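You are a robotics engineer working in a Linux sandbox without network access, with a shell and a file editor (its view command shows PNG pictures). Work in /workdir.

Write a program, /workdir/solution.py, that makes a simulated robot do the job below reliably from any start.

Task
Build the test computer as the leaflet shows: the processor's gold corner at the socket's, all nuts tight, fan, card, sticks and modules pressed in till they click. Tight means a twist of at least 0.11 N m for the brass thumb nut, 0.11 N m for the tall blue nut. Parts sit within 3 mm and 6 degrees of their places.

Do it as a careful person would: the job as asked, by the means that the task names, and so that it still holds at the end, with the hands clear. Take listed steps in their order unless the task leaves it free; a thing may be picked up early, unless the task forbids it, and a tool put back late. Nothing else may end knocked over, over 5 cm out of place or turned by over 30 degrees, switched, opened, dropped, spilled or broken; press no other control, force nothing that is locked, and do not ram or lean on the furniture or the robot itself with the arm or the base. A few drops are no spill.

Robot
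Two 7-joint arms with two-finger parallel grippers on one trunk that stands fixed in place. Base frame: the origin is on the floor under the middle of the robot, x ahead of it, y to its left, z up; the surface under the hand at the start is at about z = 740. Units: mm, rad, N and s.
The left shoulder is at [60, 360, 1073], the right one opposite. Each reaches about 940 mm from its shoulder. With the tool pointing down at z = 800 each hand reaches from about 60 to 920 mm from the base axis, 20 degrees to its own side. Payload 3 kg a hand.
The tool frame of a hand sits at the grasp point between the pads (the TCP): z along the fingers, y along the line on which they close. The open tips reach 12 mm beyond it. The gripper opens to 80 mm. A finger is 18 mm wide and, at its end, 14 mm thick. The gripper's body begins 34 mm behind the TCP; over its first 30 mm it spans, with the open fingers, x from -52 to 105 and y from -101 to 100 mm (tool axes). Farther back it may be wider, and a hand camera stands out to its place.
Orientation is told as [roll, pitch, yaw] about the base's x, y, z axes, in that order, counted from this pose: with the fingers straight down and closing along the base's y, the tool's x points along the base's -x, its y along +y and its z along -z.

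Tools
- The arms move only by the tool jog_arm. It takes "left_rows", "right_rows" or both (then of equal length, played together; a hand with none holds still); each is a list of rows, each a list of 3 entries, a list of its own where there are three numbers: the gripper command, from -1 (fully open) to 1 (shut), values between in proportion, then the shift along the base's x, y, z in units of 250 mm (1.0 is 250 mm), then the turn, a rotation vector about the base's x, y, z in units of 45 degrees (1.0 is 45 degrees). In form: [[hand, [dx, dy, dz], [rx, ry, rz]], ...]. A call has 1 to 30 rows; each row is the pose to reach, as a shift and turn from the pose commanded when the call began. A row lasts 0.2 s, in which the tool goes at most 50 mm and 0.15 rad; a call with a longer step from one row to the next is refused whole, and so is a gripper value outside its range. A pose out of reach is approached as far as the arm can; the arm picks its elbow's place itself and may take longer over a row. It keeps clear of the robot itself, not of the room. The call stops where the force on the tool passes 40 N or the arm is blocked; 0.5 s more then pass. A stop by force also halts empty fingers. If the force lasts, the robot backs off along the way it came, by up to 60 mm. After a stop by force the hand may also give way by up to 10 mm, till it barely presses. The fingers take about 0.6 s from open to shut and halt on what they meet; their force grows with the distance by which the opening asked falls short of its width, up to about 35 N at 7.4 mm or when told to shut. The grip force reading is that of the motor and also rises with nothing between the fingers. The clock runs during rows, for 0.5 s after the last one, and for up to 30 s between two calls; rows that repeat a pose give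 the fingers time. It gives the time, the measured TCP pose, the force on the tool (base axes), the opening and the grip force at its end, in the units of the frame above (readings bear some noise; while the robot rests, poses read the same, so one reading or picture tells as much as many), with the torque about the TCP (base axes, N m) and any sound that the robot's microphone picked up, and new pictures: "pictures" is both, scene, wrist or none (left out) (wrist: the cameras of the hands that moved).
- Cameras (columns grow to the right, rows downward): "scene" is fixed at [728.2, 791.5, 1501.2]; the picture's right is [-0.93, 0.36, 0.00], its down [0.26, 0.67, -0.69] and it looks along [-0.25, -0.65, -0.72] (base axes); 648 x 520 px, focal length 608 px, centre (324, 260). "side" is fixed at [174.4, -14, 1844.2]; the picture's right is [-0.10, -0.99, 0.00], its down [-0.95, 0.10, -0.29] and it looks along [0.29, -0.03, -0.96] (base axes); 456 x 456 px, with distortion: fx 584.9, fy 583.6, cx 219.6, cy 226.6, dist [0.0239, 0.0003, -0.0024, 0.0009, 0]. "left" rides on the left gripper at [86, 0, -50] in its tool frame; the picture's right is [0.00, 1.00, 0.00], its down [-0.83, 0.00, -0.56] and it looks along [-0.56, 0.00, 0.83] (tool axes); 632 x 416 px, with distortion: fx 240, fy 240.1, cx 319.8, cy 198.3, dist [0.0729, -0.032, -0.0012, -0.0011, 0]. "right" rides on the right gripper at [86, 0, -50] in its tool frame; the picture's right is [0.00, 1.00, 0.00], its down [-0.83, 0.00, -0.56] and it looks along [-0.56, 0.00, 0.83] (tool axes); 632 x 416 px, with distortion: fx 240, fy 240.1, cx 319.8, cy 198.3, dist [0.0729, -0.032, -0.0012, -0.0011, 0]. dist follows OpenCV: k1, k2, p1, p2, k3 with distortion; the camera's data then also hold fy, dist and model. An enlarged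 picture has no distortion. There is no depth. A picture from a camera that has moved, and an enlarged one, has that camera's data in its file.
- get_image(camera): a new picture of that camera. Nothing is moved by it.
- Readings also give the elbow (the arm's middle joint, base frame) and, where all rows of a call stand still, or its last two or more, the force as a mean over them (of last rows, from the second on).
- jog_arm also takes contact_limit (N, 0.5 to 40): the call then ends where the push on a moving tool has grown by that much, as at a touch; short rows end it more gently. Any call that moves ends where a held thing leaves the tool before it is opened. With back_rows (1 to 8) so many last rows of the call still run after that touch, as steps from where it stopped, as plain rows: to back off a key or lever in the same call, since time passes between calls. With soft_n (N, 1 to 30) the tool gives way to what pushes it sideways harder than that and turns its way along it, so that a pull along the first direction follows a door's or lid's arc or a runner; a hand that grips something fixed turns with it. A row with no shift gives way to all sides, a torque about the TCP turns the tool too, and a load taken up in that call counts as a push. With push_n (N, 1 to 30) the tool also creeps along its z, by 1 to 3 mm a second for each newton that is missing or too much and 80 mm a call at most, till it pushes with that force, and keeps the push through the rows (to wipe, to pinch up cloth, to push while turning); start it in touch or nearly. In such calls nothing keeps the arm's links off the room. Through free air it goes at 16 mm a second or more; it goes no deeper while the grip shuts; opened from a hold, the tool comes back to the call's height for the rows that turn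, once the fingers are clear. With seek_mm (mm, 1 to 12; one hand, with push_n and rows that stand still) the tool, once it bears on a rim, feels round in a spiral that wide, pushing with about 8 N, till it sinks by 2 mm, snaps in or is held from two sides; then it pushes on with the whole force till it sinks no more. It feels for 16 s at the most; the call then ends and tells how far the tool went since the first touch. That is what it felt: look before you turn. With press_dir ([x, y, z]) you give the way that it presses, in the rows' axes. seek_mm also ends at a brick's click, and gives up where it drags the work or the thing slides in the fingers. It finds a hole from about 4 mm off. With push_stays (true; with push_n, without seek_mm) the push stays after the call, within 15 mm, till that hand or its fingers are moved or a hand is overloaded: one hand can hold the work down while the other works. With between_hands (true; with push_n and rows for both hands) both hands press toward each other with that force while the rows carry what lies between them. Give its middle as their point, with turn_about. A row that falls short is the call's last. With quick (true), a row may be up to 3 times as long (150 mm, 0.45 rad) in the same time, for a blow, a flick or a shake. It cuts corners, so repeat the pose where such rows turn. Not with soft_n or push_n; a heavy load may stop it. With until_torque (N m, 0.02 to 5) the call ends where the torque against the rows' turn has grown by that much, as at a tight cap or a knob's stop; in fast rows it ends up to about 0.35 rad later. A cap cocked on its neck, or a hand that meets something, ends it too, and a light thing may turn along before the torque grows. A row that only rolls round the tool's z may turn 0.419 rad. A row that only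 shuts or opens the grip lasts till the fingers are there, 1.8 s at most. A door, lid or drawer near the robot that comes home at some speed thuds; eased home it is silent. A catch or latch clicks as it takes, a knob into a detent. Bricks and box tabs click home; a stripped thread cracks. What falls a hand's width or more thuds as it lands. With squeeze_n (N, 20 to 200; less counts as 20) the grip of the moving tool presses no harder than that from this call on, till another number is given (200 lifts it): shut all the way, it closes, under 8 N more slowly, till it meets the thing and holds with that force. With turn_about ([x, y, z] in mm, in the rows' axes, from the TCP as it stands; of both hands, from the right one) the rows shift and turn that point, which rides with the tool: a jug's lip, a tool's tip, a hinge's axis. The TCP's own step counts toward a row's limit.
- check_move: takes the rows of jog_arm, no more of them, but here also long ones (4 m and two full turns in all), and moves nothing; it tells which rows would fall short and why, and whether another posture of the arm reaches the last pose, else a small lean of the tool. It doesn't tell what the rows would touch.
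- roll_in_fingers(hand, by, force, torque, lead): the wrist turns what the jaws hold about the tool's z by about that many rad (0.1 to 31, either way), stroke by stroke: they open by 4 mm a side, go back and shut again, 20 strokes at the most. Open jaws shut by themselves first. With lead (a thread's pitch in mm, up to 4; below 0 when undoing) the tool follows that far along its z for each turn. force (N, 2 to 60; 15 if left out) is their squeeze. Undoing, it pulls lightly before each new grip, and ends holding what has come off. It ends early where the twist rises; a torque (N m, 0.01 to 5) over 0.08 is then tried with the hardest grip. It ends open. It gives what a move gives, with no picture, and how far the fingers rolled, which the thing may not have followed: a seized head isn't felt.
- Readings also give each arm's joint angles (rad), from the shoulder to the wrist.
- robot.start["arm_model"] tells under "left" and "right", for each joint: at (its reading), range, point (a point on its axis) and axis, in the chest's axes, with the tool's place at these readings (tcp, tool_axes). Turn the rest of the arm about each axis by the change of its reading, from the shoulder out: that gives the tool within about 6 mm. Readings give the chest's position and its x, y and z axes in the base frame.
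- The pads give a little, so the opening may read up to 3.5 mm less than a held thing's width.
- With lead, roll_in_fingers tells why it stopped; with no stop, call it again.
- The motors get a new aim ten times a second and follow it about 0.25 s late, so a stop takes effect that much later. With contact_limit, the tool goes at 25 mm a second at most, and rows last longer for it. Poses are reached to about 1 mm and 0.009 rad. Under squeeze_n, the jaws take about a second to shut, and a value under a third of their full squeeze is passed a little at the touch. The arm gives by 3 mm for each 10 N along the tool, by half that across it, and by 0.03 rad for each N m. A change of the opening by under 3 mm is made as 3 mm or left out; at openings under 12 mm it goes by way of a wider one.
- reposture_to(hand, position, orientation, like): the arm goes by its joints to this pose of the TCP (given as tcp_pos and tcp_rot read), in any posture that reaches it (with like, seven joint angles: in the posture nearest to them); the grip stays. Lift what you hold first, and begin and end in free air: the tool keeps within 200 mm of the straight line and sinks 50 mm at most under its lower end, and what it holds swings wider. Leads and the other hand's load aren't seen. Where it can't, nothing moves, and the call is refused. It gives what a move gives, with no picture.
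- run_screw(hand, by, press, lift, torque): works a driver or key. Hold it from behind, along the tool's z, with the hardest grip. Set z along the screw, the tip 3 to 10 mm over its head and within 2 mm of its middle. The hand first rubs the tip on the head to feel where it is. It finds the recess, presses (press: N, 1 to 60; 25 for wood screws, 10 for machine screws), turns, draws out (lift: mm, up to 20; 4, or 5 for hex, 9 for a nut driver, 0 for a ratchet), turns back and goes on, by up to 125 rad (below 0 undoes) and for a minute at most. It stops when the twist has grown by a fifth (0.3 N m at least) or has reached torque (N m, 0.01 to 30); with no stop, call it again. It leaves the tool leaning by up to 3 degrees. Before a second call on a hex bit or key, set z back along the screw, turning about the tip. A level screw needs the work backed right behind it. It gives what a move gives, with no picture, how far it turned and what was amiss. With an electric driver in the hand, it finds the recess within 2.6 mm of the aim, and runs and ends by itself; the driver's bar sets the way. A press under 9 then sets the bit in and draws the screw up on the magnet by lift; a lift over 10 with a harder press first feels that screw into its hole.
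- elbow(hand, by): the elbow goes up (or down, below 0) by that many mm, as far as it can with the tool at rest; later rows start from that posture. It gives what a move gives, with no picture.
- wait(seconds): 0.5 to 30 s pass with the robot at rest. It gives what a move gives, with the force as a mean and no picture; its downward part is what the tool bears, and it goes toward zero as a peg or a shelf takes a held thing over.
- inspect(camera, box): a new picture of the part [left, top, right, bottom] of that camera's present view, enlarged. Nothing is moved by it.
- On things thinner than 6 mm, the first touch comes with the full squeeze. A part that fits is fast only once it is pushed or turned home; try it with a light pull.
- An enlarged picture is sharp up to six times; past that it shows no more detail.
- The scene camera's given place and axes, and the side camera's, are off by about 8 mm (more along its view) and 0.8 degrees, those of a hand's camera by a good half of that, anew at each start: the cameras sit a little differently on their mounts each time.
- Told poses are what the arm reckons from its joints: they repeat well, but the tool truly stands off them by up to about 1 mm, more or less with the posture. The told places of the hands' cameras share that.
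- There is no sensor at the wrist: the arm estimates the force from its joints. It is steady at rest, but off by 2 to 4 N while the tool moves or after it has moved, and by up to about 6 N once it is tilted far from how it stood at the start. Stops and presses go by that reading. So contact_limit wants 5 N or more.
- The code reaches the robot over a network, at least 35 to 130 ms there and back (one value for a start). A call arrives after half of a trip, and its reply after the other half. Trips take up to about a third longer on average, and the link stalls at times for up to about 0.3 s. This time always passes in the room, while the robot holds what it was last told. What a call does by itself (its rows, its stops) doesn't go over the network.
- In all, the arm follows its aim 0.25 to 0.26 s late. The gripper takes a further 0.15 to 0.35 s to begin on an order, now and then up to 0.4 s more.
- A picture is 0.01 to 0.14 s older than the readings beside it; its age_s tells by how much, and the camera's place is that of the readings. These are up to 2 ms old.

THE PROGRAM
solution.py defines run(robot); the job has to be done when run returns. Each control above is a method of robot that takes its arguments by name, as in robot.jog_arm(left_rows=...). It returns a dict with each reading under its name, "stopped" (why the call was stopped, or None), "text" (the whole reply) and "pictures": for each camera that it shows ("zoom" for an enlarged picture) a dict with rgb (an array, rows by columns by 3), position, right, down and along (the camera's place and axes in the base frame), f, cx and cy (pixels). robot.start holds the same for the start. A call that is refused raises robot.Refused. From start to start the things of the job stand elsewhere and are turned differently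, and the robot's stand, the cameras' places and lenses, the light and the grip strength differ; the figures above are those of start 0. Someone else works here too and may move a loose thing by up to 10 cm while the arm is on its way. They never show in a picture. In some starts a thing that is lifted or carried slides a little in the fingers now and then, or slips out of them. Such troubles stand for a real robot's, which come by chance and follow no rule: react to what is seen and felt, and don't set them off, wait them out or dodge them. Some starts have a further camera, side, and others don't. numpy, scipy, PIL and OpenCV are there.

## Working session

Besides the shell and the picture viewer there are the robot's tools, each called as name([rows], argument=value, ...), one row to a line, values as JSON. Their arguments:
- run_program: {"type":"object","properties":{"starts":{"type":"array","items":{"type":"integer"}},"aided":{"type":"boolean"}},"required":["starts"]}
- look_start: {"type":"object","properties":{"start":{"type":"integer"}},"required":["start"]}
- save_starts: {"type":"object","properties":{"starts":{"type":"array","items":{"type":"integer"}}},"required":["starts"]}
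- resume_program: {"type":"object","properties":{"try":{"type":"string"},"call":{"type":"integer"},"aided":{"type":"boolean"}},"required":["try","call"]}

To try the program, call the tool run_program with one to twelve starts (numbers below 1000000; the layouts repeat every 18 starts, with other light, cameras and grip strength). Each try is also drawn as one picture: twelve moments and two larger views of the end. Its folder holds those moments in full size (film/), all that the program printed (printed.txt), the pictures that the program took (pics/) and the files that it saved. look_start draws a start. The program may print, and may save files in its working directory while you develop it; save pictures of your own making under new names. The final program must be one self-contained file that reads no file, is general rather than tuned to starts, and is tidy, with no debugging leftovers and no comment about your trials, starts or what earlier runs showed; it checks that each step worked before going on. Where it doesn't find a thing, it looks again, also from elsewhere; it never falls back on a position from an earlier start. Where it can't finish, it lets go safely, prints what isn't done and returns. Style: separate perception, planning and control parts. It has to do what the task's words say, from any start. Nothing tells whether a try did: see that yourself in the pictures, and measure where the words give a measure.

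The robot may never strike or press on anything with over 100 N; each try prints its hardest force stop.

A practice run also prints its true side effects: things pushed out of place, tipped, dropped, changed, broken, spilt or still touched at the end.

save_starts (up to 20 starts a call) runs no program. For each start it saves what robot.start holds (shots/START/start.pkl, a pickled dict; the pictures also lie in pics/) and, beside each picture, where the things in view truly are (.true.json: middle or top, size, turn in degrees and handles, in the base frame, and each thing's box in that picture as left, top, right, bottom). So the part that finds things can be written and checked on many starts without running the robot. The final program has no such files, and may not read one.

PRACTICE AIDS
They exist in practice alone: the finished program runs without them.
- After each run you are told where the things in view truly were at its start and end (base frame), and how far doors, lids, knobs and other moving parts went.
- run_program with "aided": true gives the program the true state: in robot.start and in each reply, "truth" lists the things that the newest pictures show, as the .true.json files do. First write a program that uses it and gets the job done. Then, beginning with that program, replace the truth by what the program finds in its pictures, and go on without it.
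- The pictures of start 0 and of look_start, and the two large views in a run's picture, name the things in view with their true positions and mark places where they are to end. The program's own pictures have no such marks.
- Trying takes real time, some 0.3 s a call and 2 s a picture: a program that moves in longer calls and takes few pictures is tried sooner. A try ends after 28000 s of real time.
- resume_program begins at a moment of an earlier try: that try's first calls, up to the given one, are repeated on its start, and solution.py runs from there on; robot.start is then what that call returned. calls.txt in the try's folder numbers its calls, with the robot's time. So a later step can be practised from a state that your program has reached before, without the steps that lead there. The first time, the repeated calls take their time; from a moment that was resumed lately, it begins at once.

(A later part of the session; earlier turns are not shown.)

```bash
cd /workdir; cat src/00_head.py src/10_geom.py src/20_robot.py src/22_parts.py
```

```text
"""Builds the test computer of the leaflet with two arms and their hand cameras.

The file has these parts, each using only the ones before it:
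geometry, the shapes of things, perception, planning, control and the job's steps.
Lengths are in mm and angles in degrees unless a name says otherwise.
"""
import copy
import functools
import itertools
from collections import namedtuple

import cv2
import numpy as np
from scipy.spatial.transform import Rotation


class Trouble(Exception):
    """A step did not work and cannot be mended where it was noticed."""


class BuildMoved(Trouble):
    """The frame, with all that is on it, is not where it was last seen."""


# ---------------------------------------------------------------------------
# Geometry
# ---------------------------------------------------------------------------

UP = np.array([0.0, 0.0, 1.0])
DOWNWARD = np.diag([-1.0, 1.0, -1.0, 1.0])


def shift(x=0.0, y=0.0, z=0.0):
    pose = np.eye(4)
    pose[:3, 3] = x, y, z
    return pose


def turn(x=0.0, y=0.0, z=0.0):
    """The pose of a rotation vector."""
    pose = np.eye(4)
    pose[:3, :3] = Rotation.from_rotvec([x, y, z], degrees=True).as_matrix()
    return pose


def inverse(pose):
    back = np.eye(4)
    back[:3, :3] = pose[:3, :3].T
    back[:3, 3] = -pose[:3, :3].T @ pose[:3, 3]
    return back


def carry(pose, points):
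    return np.asarray(points, float) @ pose[:3, :3].T + pose[:3, 3]


def placed(pose, position):
    """The same orientation at another position."""
    moved = pose.copy()
    moved[:3, 3] = position
    return moved


def at_height(pose, height):
    return placed(pose, (*pose[:2, 3], height))


def turn_between(start, end):
    """The rotation vector, in the outer axes, that takes one orientation to the other."""
    return Rotation.from_matrix(end[:3, :3] @ start[:3, :3].T).as_rotvec(degrees=True)


def length(vector):
    return float(np.linalg.norm(vector))


def unit(vectors):
    vectors = np.asarray(vectors, float)
    return vectors / np.maximum(np.linalg.norm(vectors, axis=-1, keepdims=True), 1e-9)


def wrap(angle, period=360.0):
    return (angle + period / 2) % period - period / 2


def heading(vector):
    return float(np.degrees(np.arctan2(vector[1], vector[0])))


def angle_between(first, second):
    return float(np.degrees(np.arccos(np.clip(unit(first) @ unit(second), -1, 1))))


def aligning(start, end):
    """The least rotation that takes one direction to the other."""
    return turn(*unit(np.cross(start, end)) * angle_between(start, end))


class Solid:
    """A convex prism. Without height it is a mark on a surface.

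    tint names its colour; show tells which edges a camera may rely on:
    'all', 'outline', 'top' or 'none'.
    """

    def __init__(self, outline, low, high, tint=None, show='all', at=None):
        outline = np.array(outline, float)
        at = np.eye(4) if at is None else at
        ahead = np.roll(outline, -1, 0)
        if np.sum(outline[:, 0] * ahead[:, 1] - outline[:, 1] * ahead[:, 0]) < 0:
            outline = outline[::-1]
        count = len(outline)
        along = unit(np.roll(outline, -1, 0) - outline)
        normals = np.vstack([np.c_[along[:, 1], -along[:, 0], np.zeros(count)], UP, -UP])
        top = carry(at, np.c_[outline, np.full(count, high)])
        bottom = carry(at, np.c_[outline, np.full(count, low)])
        self.tint, self.show, self.flat = tint, show, high <= low
        self.corners = np.vstack([top, bottom])
        self.middle = self.corners.mean(0)
        self.radius = np.linalg.norm(self.corners - self.middle, axis=1).max()
        self.normals = normals @ at[:3, :3].T
        self.levels = np.sum(self.normals * np.vstack([top, top[0], bottom[0]]), 1)
        side = np.arange(count)
        self.starts = np.vstack([top, bottom, bottom])
        self.ends = np.vstack([np.roll(top, -1, 0), np.roll(bottom, -1, 0), top])
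        self.faces = np.c_[np.r_[side, side, side],
                           np.r_[np.full(count, count), np.full(count, count + 1), np.roll(side, 1)]]
        self.group = np.repeat([0, 1, 2], count)
        self.smooth = (self.group == 2) & (count > 12)

    def moved(self, pose):
        other = copy.copy(self)
        other.corners, other.middle, other.starts, other.ends = (
            carry(pose, points) for points in (self.corners, self.middle, self.starts, self.ends))
        other.normals = self.normals @ pose[:3, :3].T
        other.levels = self.levels + other.normals @ pose[:3, 3]
        return other

    def untinted(self):
        other = copy.copy(self)
        other.tint = None
        return other

    def distance(self, points):
        """A lower bound of each point's distance, negative inside."""
        return (points @ self.normals.T - self.levels).max(-1)

    def skin(self, gap=3.0):
        """Points on the edges, and more sparsely all over the faces."""
        points = [np.linspace(start, end, int(length(end - start) / gap) + 2)
                  for start, end in zip(self.starts, self.ends)]
        top, bottom = np.split(self.corners, 2)
        reach = np.arange(-self.radius, self.radius, 2.5 * gap)
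        across = unit(top[1] - top[0])
        grid = np.array(list(itertools.product(reach, reach))) @ [across, np.cross(self.normals[-2], across)]
        grid = grid[self.distance(self.middle + grid) < 0]
        rim = np.vstack(points[:len(top)]) - top.mean(0)
        points += [ring.mean(0) + grid for ring in (top, bottom)]
        points += [middle + rim[::2] for middle in
                   np.linspace(top.mean(0), bottom.mean(0), int(length(top[0] - bottom[0]) / (2.5 * gap)) + 2)]
        points = np.vstack(points)
        return points[np.unique(np.round(points / (0.6 * gap)), axis=0, return_index=True)[1]]

    def hides(self, eye, points, margin):
        """Which points the solid, grown by margin, hides from the eye."""
        room = self.levels + margin - self.normals @ eye
        rate = (points - eye) @ self.normals.T
        with np.errstate(divide='ignore', invalid='ignore'):
            crossing = room / rate
        enter = np.where(rate < 0, crossing, 0.0).max(1)
        leave = np.where(rate >= 0, crossing, 1.0).min(1)
        return enter < np.minimum(leave, 1.0)

    def edges_from(self, eye):
        """The edges to be seen from the eye: starts, ends and which are on the outline."""
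        facing = self.normals @ eye > self.levels
        first, second = facing[self.faces].T
        if self.flat:
            keep = (self.group == 0) & second
            return self.starts[keep], self.ends[keep], np.ones(keep.sum(), bool)
        outline = first != second
        keep = {'all': outline | (first & second & ~self.smooth), 'outline': outline,
                'top': (self.group == 0) & second}[self.show]
        return self.starts[keep], self.ends[keep], outline[keep]


def moved(solids, pose):
    return [solid.moved(pose) for solid in solids]


def box(xs, ys, zs, tint=None, show='all', at=None):
    outline = [(xs[0], ys[0]), (xs[1], ys[0]), (xs[1], ys[1]), (xs[0], ys[1])]
    return Solid(outline, zs[0], zs[1], tint, show, at)


def block(x, y, long, wide, zs, tint=None, show='all'):
    return box((x - long / 2, x + long / 2), (y - wide / 2, y + wide / 2), zs, tint, show)


def rod(x, y, diameter, zs, tint=None, show='all', at=None):
    angles = np.linspace(0, 2 * np.pi, 32, endpoint=False)
    outline = np.c_[np.cos(angles), np.sin(angles)] * diameter / 2 * 1.003 + (x, y)
    return Solid(outline, zs[0], zs[1], tint, show, at)


class Seam:
    """A lone straight edge that a camera may rely on."""

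    flat, show, tint = True, 'all', None

    def __init__(self, start, end):
        self.starts, self.ends = np.array([start], float), np.array([end], float)
        self.middle = (self.starts[0] + self.ends[0]) / 2
        self.radius = length(self.ends[0] - self.middle)

    def edges_from(self, eye):
        return self.starts, self.ends, np.array([False])


# ---------------------------------------------------------------------------
# Shapes: the hand
# ---------------------------------------------------------------------------

TABLE = 740.0
OPEN = 80.0
FINGER_TIP = 12.0
CAMERA_MOUNT = shift(86, 0, -50) @ turn(y=-34.25) @ turn(z=90)
# Outlines in (y, z) become prisms along x in this frame.
ALONG_X = np.array([[0, 0, 1, 0], [1, 0, 0, 0], [0, 1, 0, 0], [0, 0, 0, 1.0]])
# Outlines in (z, x) become prisms along y in this frame.
ALONG_Y = np.array([[0, 1, 0, 0], [0, 0, 1, 0], [1, 0, 0, 0], [0, 0, 0, 1.0]])

# Crisp edges of one finger, with y counted outward from its pad's face.
FINGER_SEAMS = [((7, 1.5, 11), (7, 12.5, 11)), ((9, 9.42, -4.6), (9, 9.42, 6.4)),
                ((9, 14.32, -4.6), (9, 14.32, 6.4)), ((-9, 0.7, -5.54), (-9, 7, -5.54)),
                ((8, 8.02, -6.19), (-8, 8.02, -6.19)), ((9.04, 15.64, -6.15), (9.93, 21.72, -16.65)),
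                ((-8.83, 7.97, -6.15), (-9.9, 15.19, -18.65)), ((-9, 0.12, -5.1), (-9, 0.12, 0.4))]
PAD_OUTLINE = [(-6, -9), (7.5, -9), (11, -7), (12, -4), (12, 4), (11, 7), (7.5, 9), (-6, 9)]
SHANK_OUTLINE = [(8, -6), (15.6, -6), (27, -25), (27, -35), (14, -35)]
HAND_BODY = [box((-22, 22), (-102, 102), (-100, -34)), box((-53, -20), (-20, 20), (-90, -42)),
             box((68, 110), (-18, 18), (-82, -38)), box((20, 75), (-8, 8), (-100, -60)),
             rod(0, 0, 110, (-210, -95))]


def finger_seams(width):
    return [Seam(*[(x, side * (y + width / 2), z) for x, y, z in seam]) for seam in FINGER_SEAMS for side in (-1, 1)]


def finger_solids(width):
    solids = []
    for side in (-1, 1):
        solids.append(Solid(PAD_OUTLINE, *sorted((side * width / 2, side * (width / 2 + 14.3))), at=ALONG_Y))
        solids.append(Solid([(side * (y + width / 2), z) for y, z in SHANK_OUTLINE], -10.5, 10.5, at=ALONG_X))
    return solids


def tool_pose(position, yaw=0.0, pitch=0.0):
    """The tool pointing down, turned by yaw; a pitch brings its camera's view nearer to straight down."""
    return shift(*position) @ turn(z=yaw) @ turn(y=pitch) @ DOWNWARD


# ---------------------------------------------------------------------------
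# Shapes: the parts and the bench
#
# Each part is drawn as it sits in the finished computer: x away from the frame's
# label, z up, the origin in the middle of its underside.
# ---------------------------------------------------------------------------

def chamfered(long, wide, corner):
    x, y = long / 2, wide / 2
    return [(corner - x, -y), (x - corner, -y), (x, corner - y), (x, y - corner),
            (x - corner, y), (corner - x, y), (-x, y - corner), (-x, corner - y)]


class Pinch:
    """A way to take a part: the spot between the pads, the part's width there and the axis on
    which they close. The TCP may stay short of the spot by up to slack."""

    def __init__(self, spot, width, axis, slack):
        self.spot, self.width, self.slack = np.array(spot, float), width, slack
        self.axis = np.eye(3)['xyz'.index(axis)]


class Kind:
    """What is known of a sort of part.

    tints are the colours that give it away, turns the yaws at which it looks and fits the same
    (ANY_TURN for a round one) and lies the other ways in which it may come to rest. A part that is
    pressed in has a crown: where shut fingers can push it, and with which yaw.
    """

    def __init__(self, name, count, solids, tints, pinches=(), turns=(0,), lies=(), crown=None):
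        self.name, self.count, self.solids, self.tints = name, count, solids, tints
        self.pinches, self.turns, self.round, self.crown = pinches, turns, turns is ANY_TURN, crown
        self.bodies = [solid for solid in solids if not solid.flat]
        self.against_board = [solid.untinted() if solid.tint == 'grey' else solid for solid in solids]
        self.corners = np.vstack([solid.corners for solid in self.bodies])
        self.middle = (self.corners.min(0) + self.corners.max(0)) / 2
        self.radius = np.linalg.norm(self.corners - self.middle, axis=1).max()
        self.skin = np.vstack([solid.skin() for solid in self.bodies])
        self.rests = [np.eye(4)] + [self.resting(pose @ shift(*-self.middle)) for pose in lies]

    def resting(self, pose):
        """The pose, lowered or raised till the part rests on the level of the origin."""
        return shift(z=-carry(pose, self.corners)[:, 2].min()) @ pose


ANY_TURN = tuple(range(0, 360, 15))
CORNER_STUDS = [(x, y) for x in (76, -76) for y in (96, -96)]
RAIL_TOP, FRAME_STUD_TOP, SPACER_HEIGHT = 28.0, 53.5, 14.0
BOARD_TOP, SOCKET_FLOOR, SLOT_FLOOR, BOARD_STUD_TOP = 1.6, 5.6, 3.5, 31.4
SOCKET = (0, -18)
SINK_STUDS = [(0, 32), (0, -68)]
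STICK_SLOTS = [(46, -18), (-46, -18)]
CARD_SLOT, RED_SLOT, PURPLE_SLOT, YELLOW_SLOT = (0.3, 74), (70, 46), (-70, 30), (-70, -44)
PROCESSOR_TOP, SINK_EAR_TOP, SINK_TOP = 5.0, 7.5, 25.8

FRAME = Kind('frame', 1, [
    *[block(x, 0, 19.4, 240, (8, 27.6), 'dark', 'outline') for x in (-76, 76)],
    *[block(0, y, 132.6, 19.4, (8, 27.6), 'dark', 'outline') for y in (-59.7, 59.7)],
    *[block(x, y, 11.4, 15.9, (RAIL_TOP, RAIL_TOP), 'light') for x, y in CORNER_STUDS],
    *[rod(x, y, 5, (RAIL_TOP, FRAME_STUD_TOP), None, 'outline') for x, y in CORNER_STUDS],
    *[rod(x, y, 18, (0, 8), None, 'none') for x, y in CORNER_STUDS],
    box((14, 22), (-22, 22), (86.3, 86.3), 'orange', 'none', turn(y=-90)),
], ['dark'], turns=(0, 180))

BOARD = Kind('mainboard', 1, [
    block(0, 0, 170, 212, (0.2, BOARD_TOP), 'light', 'outline'),
    block(74.5, -18, 20.4, 75.5, (BOARD_TOP, 28.3)),
    *[rod(x, y, size, (BOARD_TOP, BOARD_TOP), tint) for x, y in CORNER_STUDS
      for size, tint in ((10.9, 'gold'), (6.1, None))],
    *[block(*slot, 6.9, 139, (BOARD_TOP, 8.6), 'dark', 'outline') for slot in STICK_SLOTS],
    block(*CARD_SLOT, 61.6, 8, (BOARD_TOP, 11.5), 'dark', 'outline'),
    block(*PURPLE_SLOT, 6.9, 25.5, (BOARD_TOP, 8.6), 'dark', 'outline'),
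    block(*YELLOW_SLOT, 15.4, 56.2, (BOARD_TOP, 12.6), 'dark', 'outline'),
    block(*RED_SLOT, 10.5, 18.2, (BOARD_TOP, 11.5), None, 'outline'),
    block(*SOCKET, 46, 46, (BOARD_TOP, SOCKET_FLOOR), 'dark', 'outline'),
    block(*SOCKET, 32.1, 32.1, (SOCKET_FLOOR, SOCKET_FLOOR), 'gold'),
    Solid([(-17.5, 14.6), (-32.3, 14.6), (-32.3, -0.2)], BOARD_TOP, BOARD_TOP, 'gold'),
    block(-19.9, 94, 29.9, 13.9, (BOARD_TOP, 6.4)), rod(30, 94, 19.4, (BOARD_TOP, 4.4), None, 'outline'),
    block(0, -90, 70, 20, (BOARD_TOP, 10), None, 'none'),
    *[rod(x, y, 10, (BOARD_TOP, 13.1), None, 'none') for x, y in SINK_STUDS],
    *[rod(x, y, 5, (13.1, BOARD_STUD_TOP), None, 'none') for x, y in SINK_STUDS],
], ['light'], [Pinch((*SINK_STUDS[0], 15.5), 10, 'y', 0), Pinch((74.5, -10, 25), 20.4, 'x', 4)])

SPACER = Kind('spacer', 4, [
    rod(0, 0, 14, (0, SPACER_HEIGHT), 'orange', 'outline'), rod(0, 0, 5.9, (SPACER_HEIGHT, SPACER_HEIGHT)),
], ['orange'], [Pinch((0, 0, 10), 14, 'y', 8)], ANY_TURN, [turn(y=90), turn(y=-90)])

BRASS_NUT = Kind('brass nut', 4, [
    rod(0, 0, 13.4, (0, 3.7), 'gold', 'outline'), rod(0, 0, 18.5, (3.7, 14.8), 'gold', 'outline'),
    rod(0, 0, 5.6, (14.8, 14.8)), rod(0, 0, 5.6, (0, 0), at=turn(x=180)),
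], ['gold'], [Pinch((0, 0, 12), 18.5, 'y', 9)], ANY_TURN, [turn(y=90), turn(y=180)])

BLUE_NUT = Kind('blue nut', 2, [
    rod(0, 0, 13, (0, 20), 'blue', 'outline'), rod(0, 0, 18.6, (20, 31), 'blue', 'outline'),
    rod(0, 0, 5.6, (31, 31)), rod(0, 0, 5.6, (0, 0), at=turn(x=180)),
], ['blue'], [Pinch((0, 0, 27), 18.6, 'y', 9), Pinch((0, 0, 15.5), 31, 'z', 9)], ANY_TURN, [turn(y=81.5), turn(y=180)])

PROCESSOR = Kind('processor', 1, [
    Solid([(-19.9, -19.9), (19.9, -19.9), (19.9, 19.9), (-14, 19.9), (-19.9, 14)], 0, 1.6, 'green', 'outline'),
    Solid(chamfered(33, 33, 1.7), 1.6, 4.6, 'grey', 'outline'),
    Solid([(-14.6, 14.6), (-14.6, 2.9), (-2.9, 14.6)], PROCESSOR_TOP, PROCESSOR_TOP, 'gold'),
], ['green', 'grey'], [Pinch((0, 0, 11), 40, axis, 2) for axis in 'yx'])

SINK = Kind('heat sink', 1, [
    block(0, 0, 56.2, 58.2, (3.5, SINK_TOP), 'grey', 'outline'), block(0, 0, 18.1, 118.2, (3.5, SINK_EAR_TOP), 'grey'),
    block(0, 0, 34, 34, (0, 3.5), None, 'none'),
    *[rod(0, y, 6.1, (SINK_EAR_TOP, SINK_EAR_TOP)) for y in (-50, 50)],
    *[block(x * a, y * b, c, d, (SINK_TOP, 29.3), 'dark', 'outline') for x in (-1, 1) for y in (-1, 1)
      for a, b, c, d in ((26.7, 22.7, 2.3, 10.3), (22.7, 26.7, 10.3, 2.3))],
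], ['grey'], [Pinch((0, 0, 22), 56.2, 'x', 6), Pinch((0, 0, 24), 58.2, 'y', 6)], (0, 180))

FAN = Kind('fan', 1, [
    Solid(chamfered(50, 50, 3.2), 0, 14.9, 'grey'), rod(0, 0, 46.8, (14.9, 14.9)),
    rod(0, 0, 15.4, (14.9, 14.9), 'blue', 'none'),
    *[rod(x, y, 4.7, (14.9, 14.9)) for x in (-20, 20) for y in (-20, 20)],
], ['grey', 'blue'], [Pinch((0, 0, 15), 50, axis, 4) for axis in 'xy'], (0, 90, 180, 270),
    crown=((0, 0, 14.9), 0))

STICK = Kind('memory stick', 2, [
    Solid([(-63.7, 4.9), (63.7, 4.9), (63.7, 30.6), (-63.7, 30.6)], -3.3, 3.3, 'blue', 'outline', ALONG_X),
    Solid([(10.5, 30.6), (63.5, 30.6), (60.2, 34), (14.4, 34)], -3.3, 3.3, 'blue', 'outline', ALONG_X),
    Solid([(-25.3, 30.6), (-63.5, 30.6), (-60.2, 34), (-29.1, 34)], -3.3, 3.3, 'blue', 'outline', ALONG_X),
    block(0, 0, 1.3, 133.4, (0, 16), None, 'none'),
], ['blue'], [Pinch((0, y, 28), 6.6, 'x', 6) for y in (0, 52, -52)], lies=[turn(y=90), turn(y=-90)],
    crown=((0, -6, 30.6), 0))

CARD = Kind('network card', 1, [
    box((-46.1, 46.1), (-0.8, 0.8), (9, 62.2), 'green', 'outline'),
    box((-16, 16), (-7, 7), (26.3, 58.6), 'grey', 'outline'),
    box((26.5, 45.4), (-6, -0.8), (21, 36)), box((-28.2, 28.2), (-0.8, 0.8), (0, 9), None, 'none'),
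], ['green'], [Pinch((0, 0, 50), 14, 'y', 6)], lies=[turn(x=90), turn(x=-90)], crown=((0, 0, 62.2), 90))

RED = Kind('red module', 1, [
    Solid(chamfered(8.6, 17.7, 1.6), 10, 41.2, 'red', 'outline'), block(0, 0, 4.5, 12.2, (0, 10), None, 'none'),
], ['red'], [Pinch((0, 0, 35), 17.8, 'y', 8)], (0, 180), [turn(y=90)], crown=((0, 0, 41.2), 0))

PURPLE = Kind('purple module', 1, [
    Solid(chamfered(7.8, 21.8, 0.6), 6, 45.5, 'purple', 'outline'), block(0, 0, 1.6, 20.2, (0, 6), None, 'none'),
], ['purple'], [Pinch((0, 0, 39), 21.8, 'y', 8)], (0, 180), [turn(y=90)], crown=((0, 0, 45.5), 0))

YELLOW = Kind('yellow module', 1, [
    block(0, 0, 13, 50.2, (35.5, 37.5), 'gold', 'outline'), block(5.5, 0, 2, 46.2, (13.5, 35.4), 'gold', 'outline'),
    *[block(0, y, 13, 2, (13.5, 35.5), 'gold', 'outline') for y in (-24.1, 24.1)],
    block(0, 0, 9.2, 50.7, (0, 9.4), 'grey', 'outline'), block(0, 0, 12.8, 52, (9.4, 13.5), 'grey', 'outline'),
    block(1, 0, 7, 9.6, (20.5, 30.5), 'plain', 'none'), *[rod(0, y, 5, (13.5, 24), 'plain', 'none') for y in (-14, 14)],
], ['gold'], [Pinch((0, 0, 28), 51, 'y', 12), Pinch((0, 0, 17), 51, 'y', 9), Pinch((0, 0, 18.8), 37.5, 'z', 9)],
    lies=[turn(y=90), turn(y=-90)], crown=((0, 0, 37.5), 0))

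KINDS = [BOARD, FRAME, STICK, CARD, YELLOW, FAN, SINK, PROCESSOR, RED, PURPLE, BLUE_NUT, BRASS_NUT, SPACER]
KEYED = [STICK, CARD, YELLOW]
TOPPLING = KEYED + [RED, PURPLE]


class Place:
    """Where a part belongs, in the frame's axes.

    Coming down, the part meets its stud or slot at entry above that, and it is surely
    on or in it at inside. There it is left to slide, or it is pressed or screwed home.
    """

    def __init__(self, kind, spot, height, entry, inside, fixing=None):
        self.kind, self.pose = kind, shift(*spot, height)
        self.entry, self.inside, self.fixing = entry, inside, fixing


BOARD_LEVEL = RAIL_TOP + SPACER_HEIGHT + 0.2
SINK_LEVEL = BOARD_LEVEL + SOCKET_FLOOR + PROCESSOR_TOP
SLOT_LEVEL = BOARD_LEVEL + SLOT_FLOOR
FRAME_PLACE = Place(FRAME, (0, 0), 0, 0, 0)
BOARD_PLACE = Place(BOARD, (0, 0), BOARD_LEVEL, FRAME_STUD_TOP - BOARD_LEVEL, 6)

# The leaflet's steps; within one step the order is free.
STEPS = [
    [Place(SPACER, stud, RAIL_TOP, FRAME_STUD_TOP - RAIL_TOP, 12) for stud in CORNER_STUDS],
    [BOARD_PLACE],
    [Place(BRASS_NUT, stud, BOARD_LEVEL + BOARD_TOP, 9.7, 7.3, 'screw') for stud in CORNER_STUDS],
    [Place(PROCESSOR, SOCKET, BOARD_LEVEL + SOCKET_FLOOR, 4, 3.5)],
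    [Place(SINK, SOCKET, SINK_LEVEL, 17.3, 5)],
    [Place(BLUE_NUT, stud, SINK_LEVEL + SINK_EAR_TOP, 13.3, 11, 'screw') for stud in SINK_STUDS],
    [Place(FAN, SOCKET, SINK_LEVEL + SINK_TOP, 5, 3, 'press')],
    [Place(STICK, slot, SLOT_LEVEL, 5.1, 3.3, 'press') for slot in STICK_SLOTS],
    [Place(CARD, CARD_SLOT, SLOT_LEVEL, 8, 5, 'press')],
    [Place(RED, RED_SLOT, SLOT_LEVEL, 8, 5, 'press')],
    [Place(PURPLE, PURPLE_SLOT, SLOT_LEVEL, 5.1, 3.3, 'press')],
    [Place(YELLOW, YELLOW_SLOT, SLOT_LEVEL, 9.1, 6.5, 'press')],
]

# The bench and what is fixed on it, about the middle of the parts tray.
TRAY_TOP = 5.0
TRAY = Kind('tray', 1, [block(0, 0, 199, 249, (0, TRAY_TOP), 'tan', 'outline')], ['tan'], turns=(0, 180))
BENCH_X, BENCH_Y = (-235, 305), (-300, 850)
PEDESTAL = block(-61.7, 84.5, 30, 30, (TRAY_TOP, 14))
HOLDERS = [block(40.3, -40.3, 10, 141, (TRAY_TOP, 15)), block(82.3, -40.3, 10, 141, (TRAY_TOP, 15)),
           block(40.5, 92.3, 64, 9, (TRAY_TOP, 16)), block(-12.1, 4.6, 12, 28, (TRAY_TOP, 16)),
           block(-67.9, -95.4, 9, 17, (TRAY_TOP, 14)), block(-12.3, -73.5, 15, 56, (TRAY_TOP, 15))]
BOARD_REST = [block(-4.5, 555, 121, 150, (0, 4)), block(-4.5, 495, 121, 16, (4, 16)), block(-4.5, 615, 121, 16, (4, 16))]
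LEAFLET = Solid([(0, 107), (0, 305), (335, 305)], 64, 491, at=ALONG_Y)
WALLS = [box((BENCH_X[1], 900), (-900, 1500), (-300, 1500)), box((-900, 900), (-900, BENCH_Y[0]), (-300, 1500))]
NEXT_BENCH = [box((-300, 900), (BENCH_Y[1] + 15, 1500), (0, 70)), box((-300, 900), (BENCH_Y[1] + 190, 1500), (0, 400))]
```

```bash
cd /workdir; cat src/30_view.py src/32_camera.py src/34_find.py
```

```text
# ---------------------------------------------------------------------------
# Perception: pictures and the fitting of shapes to their edges
# ---------------------------------------------------------------------------

# Hue, its tolerance and the least saturation of each colour that things have.
HUES = {'teal': (184, 16, 0.22), 'orange': (22, 11, 0.45), 'gold': (59, 26, 0.48),
        'red': (1, 10, 0.4), 'blue': (219, 16, 0.3), 'purple': (270, 24, 0.24),
        'green': (128, 34, 0.25), 'tan': (38, 12, 0.2)}


def ramp(values, start, end):
    return np.clip((values - start) / (end - start), 0, 1)


class View:
    """A picture without distortion, taken from a known place."""

    def __init__(self, picture, camera, balance=(1.0, 1.0, 1.0), blockers=()):
        self.rgb = picture['rgb'].astype(np.float32) * np.float32(balance)
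        self.focal = picture['f']
        self.centre = np.array([picture['cx'], picture['cy']]) - 0.5
        self.camera = camera
        self.eye = camera[:3, 3]
        self.blockers = list(blockers)
        self._tints = {}

    def behind(self, blockers):
        """The same view with more things in its way."""
        other = copy.copy(self)
        other.blockers = self.blockers + list(blockers)
        return other

    def project(self, points):
        local = (np.asarray(points, float) - self.eye) @ self.camera[:3, :3]
        depth = np.maximum(local[..., 2:], 1.0)
        return local[..., :2] / depth * self.focal + self.centre

    def inside(self, pixels, border=0.0):
        size = np.array(self.rgb.shape[1::-1]) - 1
        return np.all((pixels >= border) & (pixels <= size - border), -1)

    def on_level(self, pixels, height):
        """Where the rays of these pixels meet a level plane."""
        flat = (np.asarray(pixels, float) - self.centre) / self.focal
        rays = np.concatenate([flat, np.ones_like(flat[..., :1])], -1) @ self.camera[:3, :3].T
        return self.eye + rays * (height - self.eye[2]) / np.minimum(rays[..., 2:], -1e-3)

    def hidden(self, points, margin=0.5):
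        """Which points lie behind the things that stand in this view's way."""
        covered = np.zeros(len(points), bool)
        for solids, pose in self.blockers:
            back = inverse(pose)
            eye, local = carry(back, self.eye), carry(back, points)
            ways = unit(local - eye)
            for solid in solids:
                toward = solid.middle - eye
                near = (ways @ toward) ** 2 > toward @ toward - (solid.radius + 2 * margin) ** 2
                if near.any() and not solid.flat and solid.distance(eye) > margin:
                    covered[near] |= solid.hides(eye, local[near], margin)
        return covered

    def tint(self, name):
        """How well each pixel has the named colour, from 0 to 1."""
        if name not in self._tints:
            if 'hsv' not in self._tints:
                self._tints['hsv'] = cv2.split(cv2.cvtColor(cv2.GaussianBlur(self.rgb, (0, 0), 0.7),
                                                            cv2.COLOR_RGB2HSV))
            hue, saturation, value = self._tints['hsv']
            if name in HUES:
                middle, tolerance, least = HUES[name]
                fit = (ramp(np.abs(wrap(hue - middle)), tolerance + 4, tolerance - 4)
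                       * ramp(saturation, least - 0.07, least + 0.07) * ramp(value, 14, 30))
            elif name == 'dark':
                fit = ramp(value, 130, 20) * (1 - self.tint('teal') * ramp(value, 30, 55))
            elif name == 'light':
                fit = ramp(value, 40, 190) * ramp(saturation, 0.45, 0.2)
            else:
                fit = ramp(saturation * value / (value + 20), 0.27, 0.13)
            self._tints[name] = fit.astype(np.float32)
        return self._tints[name]


def read(image, pixels):
    pixels = pixels.astype(np.float32)
    return cv2.remap(image, pixels[..., 0], pixels[..., 1], cv2.INTER_LINEAR, borderMode=cv2.BORDER_REPLICATE)


def edge_points(solids, pose, view, most=500):
    """Points on a shape's visible edges: place, outward way in the picture, tint and solid.

    An edge with the shape's own colour on both sides is left out.
    """
    eye = carry(inverse(pose), view.eye)
    shown = [(index, solid, *solid.edges_from(eye)) for index, solid in enumerate(solids) if solid.show != 'none']
    starts, ends, outline = (np.concatenate([entry[k] for entry in shown]) for k in (2, 3, 4))
    owner = np.concatenate([np.full(len(entry[2]), entry[0]) for entry in shown])
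    first, last = view.project(carry(pose, starts)), view.project(carry(pose, ends))
    reach = np.r_[0, np.cumsum(np.minimum(np.linalg.norm(last - first, axis=1), 800))]
    step = max(2.5, reach[-1] / (1.6 * most))
    marks = np.arange(step / 2, reach[-1], step)
    edge = np.searchsorted(reach, marks) - 1
    share = (marks - reach[edge]) / (reach[edge + 1] - reach[edge])
    points = starts[edge] + (ends - starts)[edge] * share[:, None]
    world = carry(pose, points)
    pixels = view.project(world)
    keep = view.inside(pixels, 3) & ~view.hidden(world)
    for solid in solids:
        if not solid.flat:
            keep &= ~solid.hides(eye, points, -0.04)
    edge, points, pixels = edge[keep], points[keep], pixels[keep]
    normals = unit((last - first)[edge] @ [[0, 1], [-1, 0]])
    middles = view.project(carry(pose, [solid.middle for solid in solids]))[owner[edge]]
    normals *= np.where(np.sum(normals * (pixels - middles), 1) < 0, -1, 1)[:, None]
    tints = np.array([solid.tint or '' for solid in solids])[owner[edge]]
    tints = np.where(outline[edge], tints, '')
    beside = points + 0.6 * normals @ (pose[:3, :3].T @ view.camera[:3, :2]).T
    keep = np.ones(len(points), bool)
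    for solid in solids:
        own = tints == solid.tint
        if own.any() and not solid.flat:
            keep[own] &= ~solid.hides(eye, 2 * beside[own] - eye, 0.0)
    return points[keep], normals[keep], tints[keep], owner[edge][keep]


class Evidence:
    """The picture's edge strength along the normals of a shape's edge points."""

    def __init__(self, solids, pose, view, reach, most):
        self.view = view
        self.points, self.normals, tints, self.owner = edge_points(solids, pose, view, most)
        self.pixels = view.project(carry(pose, self.points))
        self.scale = view.focal / max(length(carry(pose, self.points.mean(0)) - view.eye), 1.0) if len(tints) else 1.0
        self.step = max(0.75, reach * self.scale / 22)
        self.offsets = np.arange(-24, 25) * self.step
        self.strength = np.zeros((len(tints), len(self.offsets)), np.float32)
        if not len(tints):
            return
        lines = self.pixels[:, None] + self.normals[:, None] * self.offsets[:, None]
        across = self.normals[:, None, ::-1] * [1, -1] * 1.2 * self.step
        image = cv2.GaussianBlur(view.rgb, (0, 0), 0.75 * self.step + 0.2)
        colours = (read(image, lines) + read(image, lines + across) + read(image, lines - across)) / 3
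        self.slope = np.linalg.norm(np.gradient(colours, axis=1), axis=2) * view.inside(lines)
        contrast = self.slope / np.sqrt(colours.mean(2) + 15)
        self.strength = contrast ** 2 / (contrast ** 2 + 0.45 ** 2)
        gap = self.normals[:, None] * max(2.5, 1.5 * self.step)
        for name in set(tints) - {''}:
            own = tints == name
            change = read(view.tint(name), (lines - gap)[own]) - read(view.tint(name), (lines + gap)[own])
            self.strength[own] *= ramp(change, -0.02, 0.3)
        self.strength[tints == ''] *= 0.6
        self.best = np.where(tints == '', 0.6, 1.0)

    def moved(self, pose):
        """How far each point has gone along its normal at this pose, in pixels."""
        return np.sum((self.view.project(carry(pose, self.points)) - self.pixels) * self.normals, 1)

    def rates(self, pose, basis):
        """Pixels of travel along the normals for each unit of each free motion."""
        here = self.moved(pose)
        return np.stack([(self.moved(nudged(pose, way * 0.01)) - here) / 0.01 for way in basis], 1)

    def nearest(self, pose, width):
        """For each point the way to the likeliest edge near it, and that edge's strength."""
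        slope, rows = self.slope, np.arange(len(self.points))
        peak = np.zeros_like(slope, bool)
        peak[:, 1:-1] = (slope[:, 1:-1] >= slope[:, :-2]) & (slope[:, 1:-1] > slope[:, 2:])
        away = self.offsets - self.moved(pose)[:, None]
        merit = peak * self.strength * slope ** 0.3 * np.exp(-0.5 * (away / width) ** 2)
        index = np.clip(merit.argmax(1), 1, len(self.offsets) - 2)
        before, at, after = (slope[rows, index + k] for k in (-1, 0, 1))
        fine = np.clip(0.5 * (before - after) / np.minimum(before - 2 * at + after, -1e-6), -0.5, 0.5)
        return away[rows, index] + fine * self.step, self.strength[rows, index] * peak[rows, index]


def nudged(pose, motion):
    """The pose after a small shift and turn in its own axes."""
    return pose @ shift(*motion[:3]) @ turn(*motion[3:])


def search_pose(proofs, pose, basis):
    """The mix of free motions that brings most edge points onto edges."""
    random = np.random.default_rng(1)
    rates = np.vstack([proof.rates(pose, basis) / proof.step for proof in proofs]).astype(np.float32)
    strength = np.vstack([proof.strength for proof in proofs])
    rows = np.arange(len(rates)) * strength.shape[1]
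    seeds = np.zeros((1, len(basis)))
    for spread, blur, count in ((0.55, 1.6, 1500), (0.16, 1.1, 700), (0.05, 0.7, 400)):
        table = cv2.GaussianBlur(strength, (9, 1), blur)
        table[:, [0, -1]] = 0
        trials = seeds[random.integers(len(seeds), size=count)] + random.normal(0, spread, (count, len(basis)))
        trials = np.vstack([seeds, trials]).astype(np.float32)
        columns = np.clip(trials @ rates.T + 24.5, 0, 48).astype(np.int32)
        scores = table.ravel()[columns + rows].mean(1) - 0.004 * np.sum(trials ** 2, 1)
        seeds = trials[np.argsort(-scores)[:8]]
    return nudged(pose, seeds[0] @ basis)


def settle_pose(proofs, pose, basis, widths):
    """Robust least squares onto the nearest edges; also gives the share of edges that were met."""
    rates = np.vstack([proof.rates(pose, basis) / proof.step for proof in proofs])
    total = np.zeros(len(basis))
    for width in widths:
        found = [proof.nearest(pose, width * proof.step) for proof in proofs]
        error = np.concatenate([way / proof.step for (way, _), proof in zip(found, proofs)])
        strength = np.concatenate([merit for _, merit in found])
        weight = strength / (1 + (error / width) ** 2) ** 2
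        stiffness = rates.T @ (rates * weight[:, None]) + 25 * np.eye(len(basis))
        change = np.linalg.solve(stiffness, rates.T @ (weight * error) - 25 * total)
        total += change
        pose = nudged(pose, change @ basis)
    met = strength * np.exp(-0.5 * (error / 2.0) ** 2)
    return pose, float(met.sum() / sum(proof.best.sum() for proof in proofs))


def fit_shape(sights, pose, doubt, rounds=3, most=500):
    """Fit a shape to pictures, from a guess.

    sights pairs each view with the solids that it shows; doubt gives how far the guess may be
    off along and about the shape's own axes (0 holds it). Gives the pose and a score up to 1.
    """
    basis = np.diag(np.array(doubt, float))[np.array(doubt) > 0]
    size = max(length(solid.middle) + solid.radius for solid in sights[0][1] if solid.show != 'none')
    reach = 1.2 * max(doubt[:3]) + np.radians(max(doubt[3:])) * size * 0.8
    score = 0.0
    for stage in range(rounds):
        shrink = 0.3 ** stage
        proofs = [Evidence(solids, pose, view, reach * shrink, most) for view, solids in sights]
        proofs = [proof for proof in proofs if len(proof.points) > 5]
        if not proofs:
            return pose, 0.0
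        if stage == 0 or (stage == 1 and max(proof.step for proof in proofs) > 0.9):
            pose = search_pose(proofs, pose, basis * shrink)
        pose, score = settle_pose(proofs, pose, basis, (2.0, 1.5, 1.2, 1.0, 1.0))
    return pose, score


def fit_camera(sights):
    """The camera's pose on the hand and its white balance, from views of the grey fingers."""
    pose, _ = fit_shape(sights, np.eye(4), (10, 7, 10, 0, 0, 0), rounds=2)
    pose, score = fit_shape(sights, pose, (1.5, 1.5, 1.5, 1, 1, 1))
    pose, score = fit_shape(sights, pose, (1, 1, 1, 1, 1, 1), rounds=2)
    greys = []
    for view, seams in sights:
        spots = [seam.middle + (0, 2.4 * np.sign(seam.middle[1]), 0) for seam in seams[2:4]]
        pixels = view.project(carry(pose, spots))
        greys += list(read(cv2.blur(view.rgb, (7, 7)), pixels[None])[0][view.inside(pixels, 5)])
    grey = np.mean(greys, 0) if greys else np.ones(3)
    return inverse(pose) @ CAMERA_MOUNT, grey.mean() / grey, score


# ---------------------------------------------------------------------------
# Perception: finding parts by their colours and shapes
# ---------------------------------------------------------------------------

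# Merits: enough for a closer look, to confirm a known part, and to count a thin or a stout part as found.
WORTH_A_LOOK, STILL_THERE, THIN_FOUND, FOUND = 0.25, 0.36, 0.42, 0.52
BOARD_FITS = 0.55


def level_frame(kind, pose):
    """Level axes at a part's middle."""
    return shift(*carry(pose, kind.middle))


def refit(views, solids, pose, frame, doubt, **options):
    """fit_shape with the doubt given along and about the axes of another frame."""
    local = moved(solids, inverse(frame) @ pose)
    fitted, score = fit_shape([(view, local) for view in views], frame, doubt, **options)
    return fitted @ inverse(frame) @ pose, score


def paint(image, pixels, value):
    hull = cv2.convexHull(np.round(np.clip(pixels, -4000, 4000) * 16).astype(np.int32))
    cv2.fillConvexPoly(image, hull, value, shift=4)


def cover(view, solids, grow=0.0):
    """The pixels that these solids take up, grown by some pixels."""
    mask = np.zeros(view.rgb.shape[:2], np.uint8)
    for solid in solids:
        points = np.linspace(solid.starts, solid.ends, 2 if solid.radius < 60 else 12).reshape(-1, 3)
        points = points[(points - view.eye) @ view.camera[:3, 2] > 5]
        if len(points) > 2:
            paint(mask, view.project(points), 1)
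    size = 2 * int(round(grow)) + 1
    return cv2.dilate(mask, cv2.getStructuringElement(cv2.MORPH_ELLIPSE, (size, size))) > 0


class Patch:
    """The part of a view about a place, scaled down, for matching a kind's colours in many poses."""

    def __init__(self, view, kind, place, reach, usable):
        self.view, self.kind = view, kind
        native = view.focal / max((place - view.eye) @ view.camera[:3, 2], 20.0)
        self.zoom = min(2.0, np.clip(kind.radius * 0.9, 18, 50) / (kind.radius * native))
        slant = length(place - view.eye) * native / view.focal
        self.inner = int(native * self.zoom * kind.radius * slant) + 6
        self.margin = int(np.ceil(native * self.zoom * reach))
        self.middle = view.project(place)
        steps = np.arange(-self.inner - self.margin, self.inner + self.margin + 1) / self.zoom
        grid = np.stack(np.meshgrid(steps, steps), -1) + self.middle
        self.usable = read(usable.astype(np.float32), grid) * view.inside(grid)
        self.tints = {tint: read(cv2.GaussianBlur(view.tint(tint), (0, 0), 0.4 / self.zoom), grid) * self.usable
                      for tint in {solid.tint for solid in kind.solids} - {None}}

    def labels(self, pose):
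        """A picture of which solid shows where, counted from 1."""
        image = np.zeros((2 * self.inner + 1,) * 2, np.uint8)
        eye = carry(inverse(pose), self.view.eye)
        corners = [carry(pose, solid.corners) for solid in self.kind.solids]
        order = np.argsort([np.inf if solid.flat else points[:, 2].max()
                            for points, solid in zip(corners, self.kind.solids)], kind='stable')
        for index in order:
            solid = self.kind.solids[index]
            if not solid.flat or (solid.normals[-2] @ eye > solid.levels[-2] and not any(
                    body.hides(eye, solid.middle[None], -0.1)[0] for body in self.kind.bodies[:3])):
                paint(image, (self.view.project(corners[index]) - self.middle) * self.zoom + self.inner, int(index) + 1)
        return image

    def agreement(self, pose):
        """The share of the part's pixels that have the colour which they should have."""
        shown = np.array([None, *[solid.tint for solid in self.kind.solids]])[self.labels(pose)]
        inner = [cv2.erode((shown == tint).astype(np.uint8), np.ones((3, 3))) > 0 for tint in self.tints]
        return sum(image[own].sum() for own, image in zip(inner, self.tints.values())) / max(1, np.sum(inner))

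    def match(self, pose):
        """The best agreement of the colours near this pose, up to 1, and the pose shifted to there."""
        labels = self.labels(pose)
        shown = np.array([None, *[solid.tint or 'any' for solid in self.kind.solids]])
        total, weights = 0.0, 1e-6
        for tint, image in self.tints.items():
            own = (shown == tint)[labels]
            ring = (cv2.dilate(own.astype(np.uint8), np.ones((7, 7))) > 0) & ~own & ~(shown == 'any')[labels]
            if own.sum() > 3 and ring.any():
                weight = np.sqrt(own.sum()) * (1.0 if tint in HUES else 0.6)
                pattern = (own / own.sum() - ring / ring.sum()).astype(np.float32)
                total = total + weight * cv2.matchTemplate(image, pattern, cv2.TM_CCORR)
                weights += weight
        _, best, _, spot = cv2.minMaxLoc(np.atleast_2d(total / weights))
        middle = carry(pose, self.kind.middle)
        pixel = self.view.project(middle) + (np.array(spot) - self.margin) / self.zoom
        return best, shift(*self.view.on_level(pixel, middle[2]) - middle) @ pose


def patch_at(view, kind, pose):
    return Patch(view, kind, carry(pose, kind.middle), 0, np.ones(view.rgb.shape[:2]))


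def colour_score(view, kind, pose):
    return patch_at(view, kind, pose).match(pose)[0]


def blobs(view, kind, usable):
    """The middles of those patches of a kind's colours that are large enough, the largest first."""
    found = []
    for tint in kind.tints:
        mask = (view.tint(tint) > 0.5) & usable
        _, _, stats, middles = cv2.connectedComponentsWithStats(mask.astype(np.uint8))
        size = max(solid.radius for solid in kind.solids if solid.tint == tint)
        for area, middle in zip(stats[1:, cv2.CC_STAT_AREA], middles[1:]):
            scale = view.focal / ((view.on_level(middle, TABLE + 10) - view.eye) @ view.camera[:3, 2])
            if area > max(12, min(0.3 * size ** 2, 6 * size) * scale ** 2):
                found.append((area, middle, np.sqrt(area) / scale))
    return [entry[1:] for entry in sorted(found, key=lambda entry: -entry[0])[:kind.count + 5]]


def guesses(view, kind, pixel, spread, usable, support):
    """The scores and poses that best match a patch of colour; support gives the height to rest on."""
    ground = view.on_level(pixel, TABLE + 10)
    for _ in range(2):
        level = support(ground, kind)
        ground = view.on_level(pixel, level + min(kind.middle[2], 15))
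    patch = Patch(view, kind, ground, 0.5 * max(kind.radius, spread) + 4, usable)
    trials = []
    for index, rest in enumerate(kind.rests):
        period = 360 // len(kind.turns) if abs(rest[2, 2]) > 0.9 else 360
        step = 6 if kind.radius > 45 else 12
        for yaw in [0] if period < 90 else np.arange(-period / 2, period / 2, step):
            place = view.on_level(pixel, level + carry(rest, kind.middle)[2])
            score, pose = patch.match(shift(*place[:2], level) @ turn(z=yaw) @ rest)
            trials.append((score, index, yaw, period, pose))
    best = []
    for trial in sorted(trials, key=lambda trial: -trial[0]):
        rivals = [other for other in best if other[1] == trial[1]]
        if len(rivals) < 3 and all(abs(wrap(trial[2] - other[2], trial[3])) > 30 for other in rivals):
            best.append(trial)
    return [(trial[0], trial[4]) for trial in best[:5] if trial[0] > best[0][0] - 0.15]


def loose_doubt(kind, pose, shifts, turns, tilts=0.0):
    """How unsure a pose is in level axes; a round part that stands has no yaw to find."""
    standing = kind.round and abs(pose[2, 2]) > 0.9
    return shifts, shifts, 0.7 * tilts, tilts, tilts, 0 if standing else turns


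def judge(view, kind, pose, doubt):
    """A part's merit by edges and colours, up to 1, and its pose fitted from a guess."""
    pose, score = refit([view], kind.solids, pose, level_frame(kind, pose), doubt, most=350)
    return (score + colour_score(view, kind, pose)) / 2, pose


def identify(view, kind, pixel, usable, support):
    """The merit and pose of the part of this kind that best explains what lies at a pixel.

    In doubt a part is taken to stand, and a keyed one to stand the way round that it is fitted.
    """
    def likelihood(fit):
        merit, pose = fit
        if kind in KEYED:
            merit += patch_at(view, kind, pose).agreement(pose) + 0.05 * (np.trace(pose[:3, :3]) > 2.9)
        return merit + 0.03 * (pose[2, 2] > 0.9)

    found, tilts = [], 7 * (kind is BOARD)
    for _, pose in guesses(view, kind, pixel, 0, usable, support):
        fit = judge(view, kind, pose, loose_doubt(kind, pose, 2 + kind.radius / 18, 5, tilts))
        found.append(judge(view, kind, fit[1], loose_doubt(kind, pose, 3, 1.5, 3)) if tilts else fit)
    if kind in KEYED:
        flipped = max(found, key=likelihood)[1] @ turn(z=180)
        found.append(judge(view, kind, flipped, loose_doubt(kind, flipped, 2, 2)))
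    return max(found, key=likelihood)


def surroundings(kind, pose, margin):
    """Points that frame a part with a margin."""
    return (carry(pose, kind.corners)[:, None] + margin * np.vstack([np.eye(3), -np.eye(3)])).reshape(-1, 3)


def search(view, closer, kind, usable, support, ground=True):
    """Yields the merit and pose of each patch that could be a part of this kind.

    closer gives an enlarged view about some points and usable the pixels of a view that may count;
    ground marks the pixels where a patch may lie.
    """
    for pixel, spread in blobs(view, kind, usable(view) & ground):
        score, pose = guesses(view, kind, pixel, spread, usable(view), support)[0]
        if score > WORTH_A_LOOK and view.inside(view.project(carry(pose, kind.skin)), 2).mean() > 0.97:
            close = closer(surroundings(kind, pose, 10 + 0.2 * kind.radius))
            yield identify(close, kind, close.project(carry(pose, kind.middle)), usable(close), support)
```

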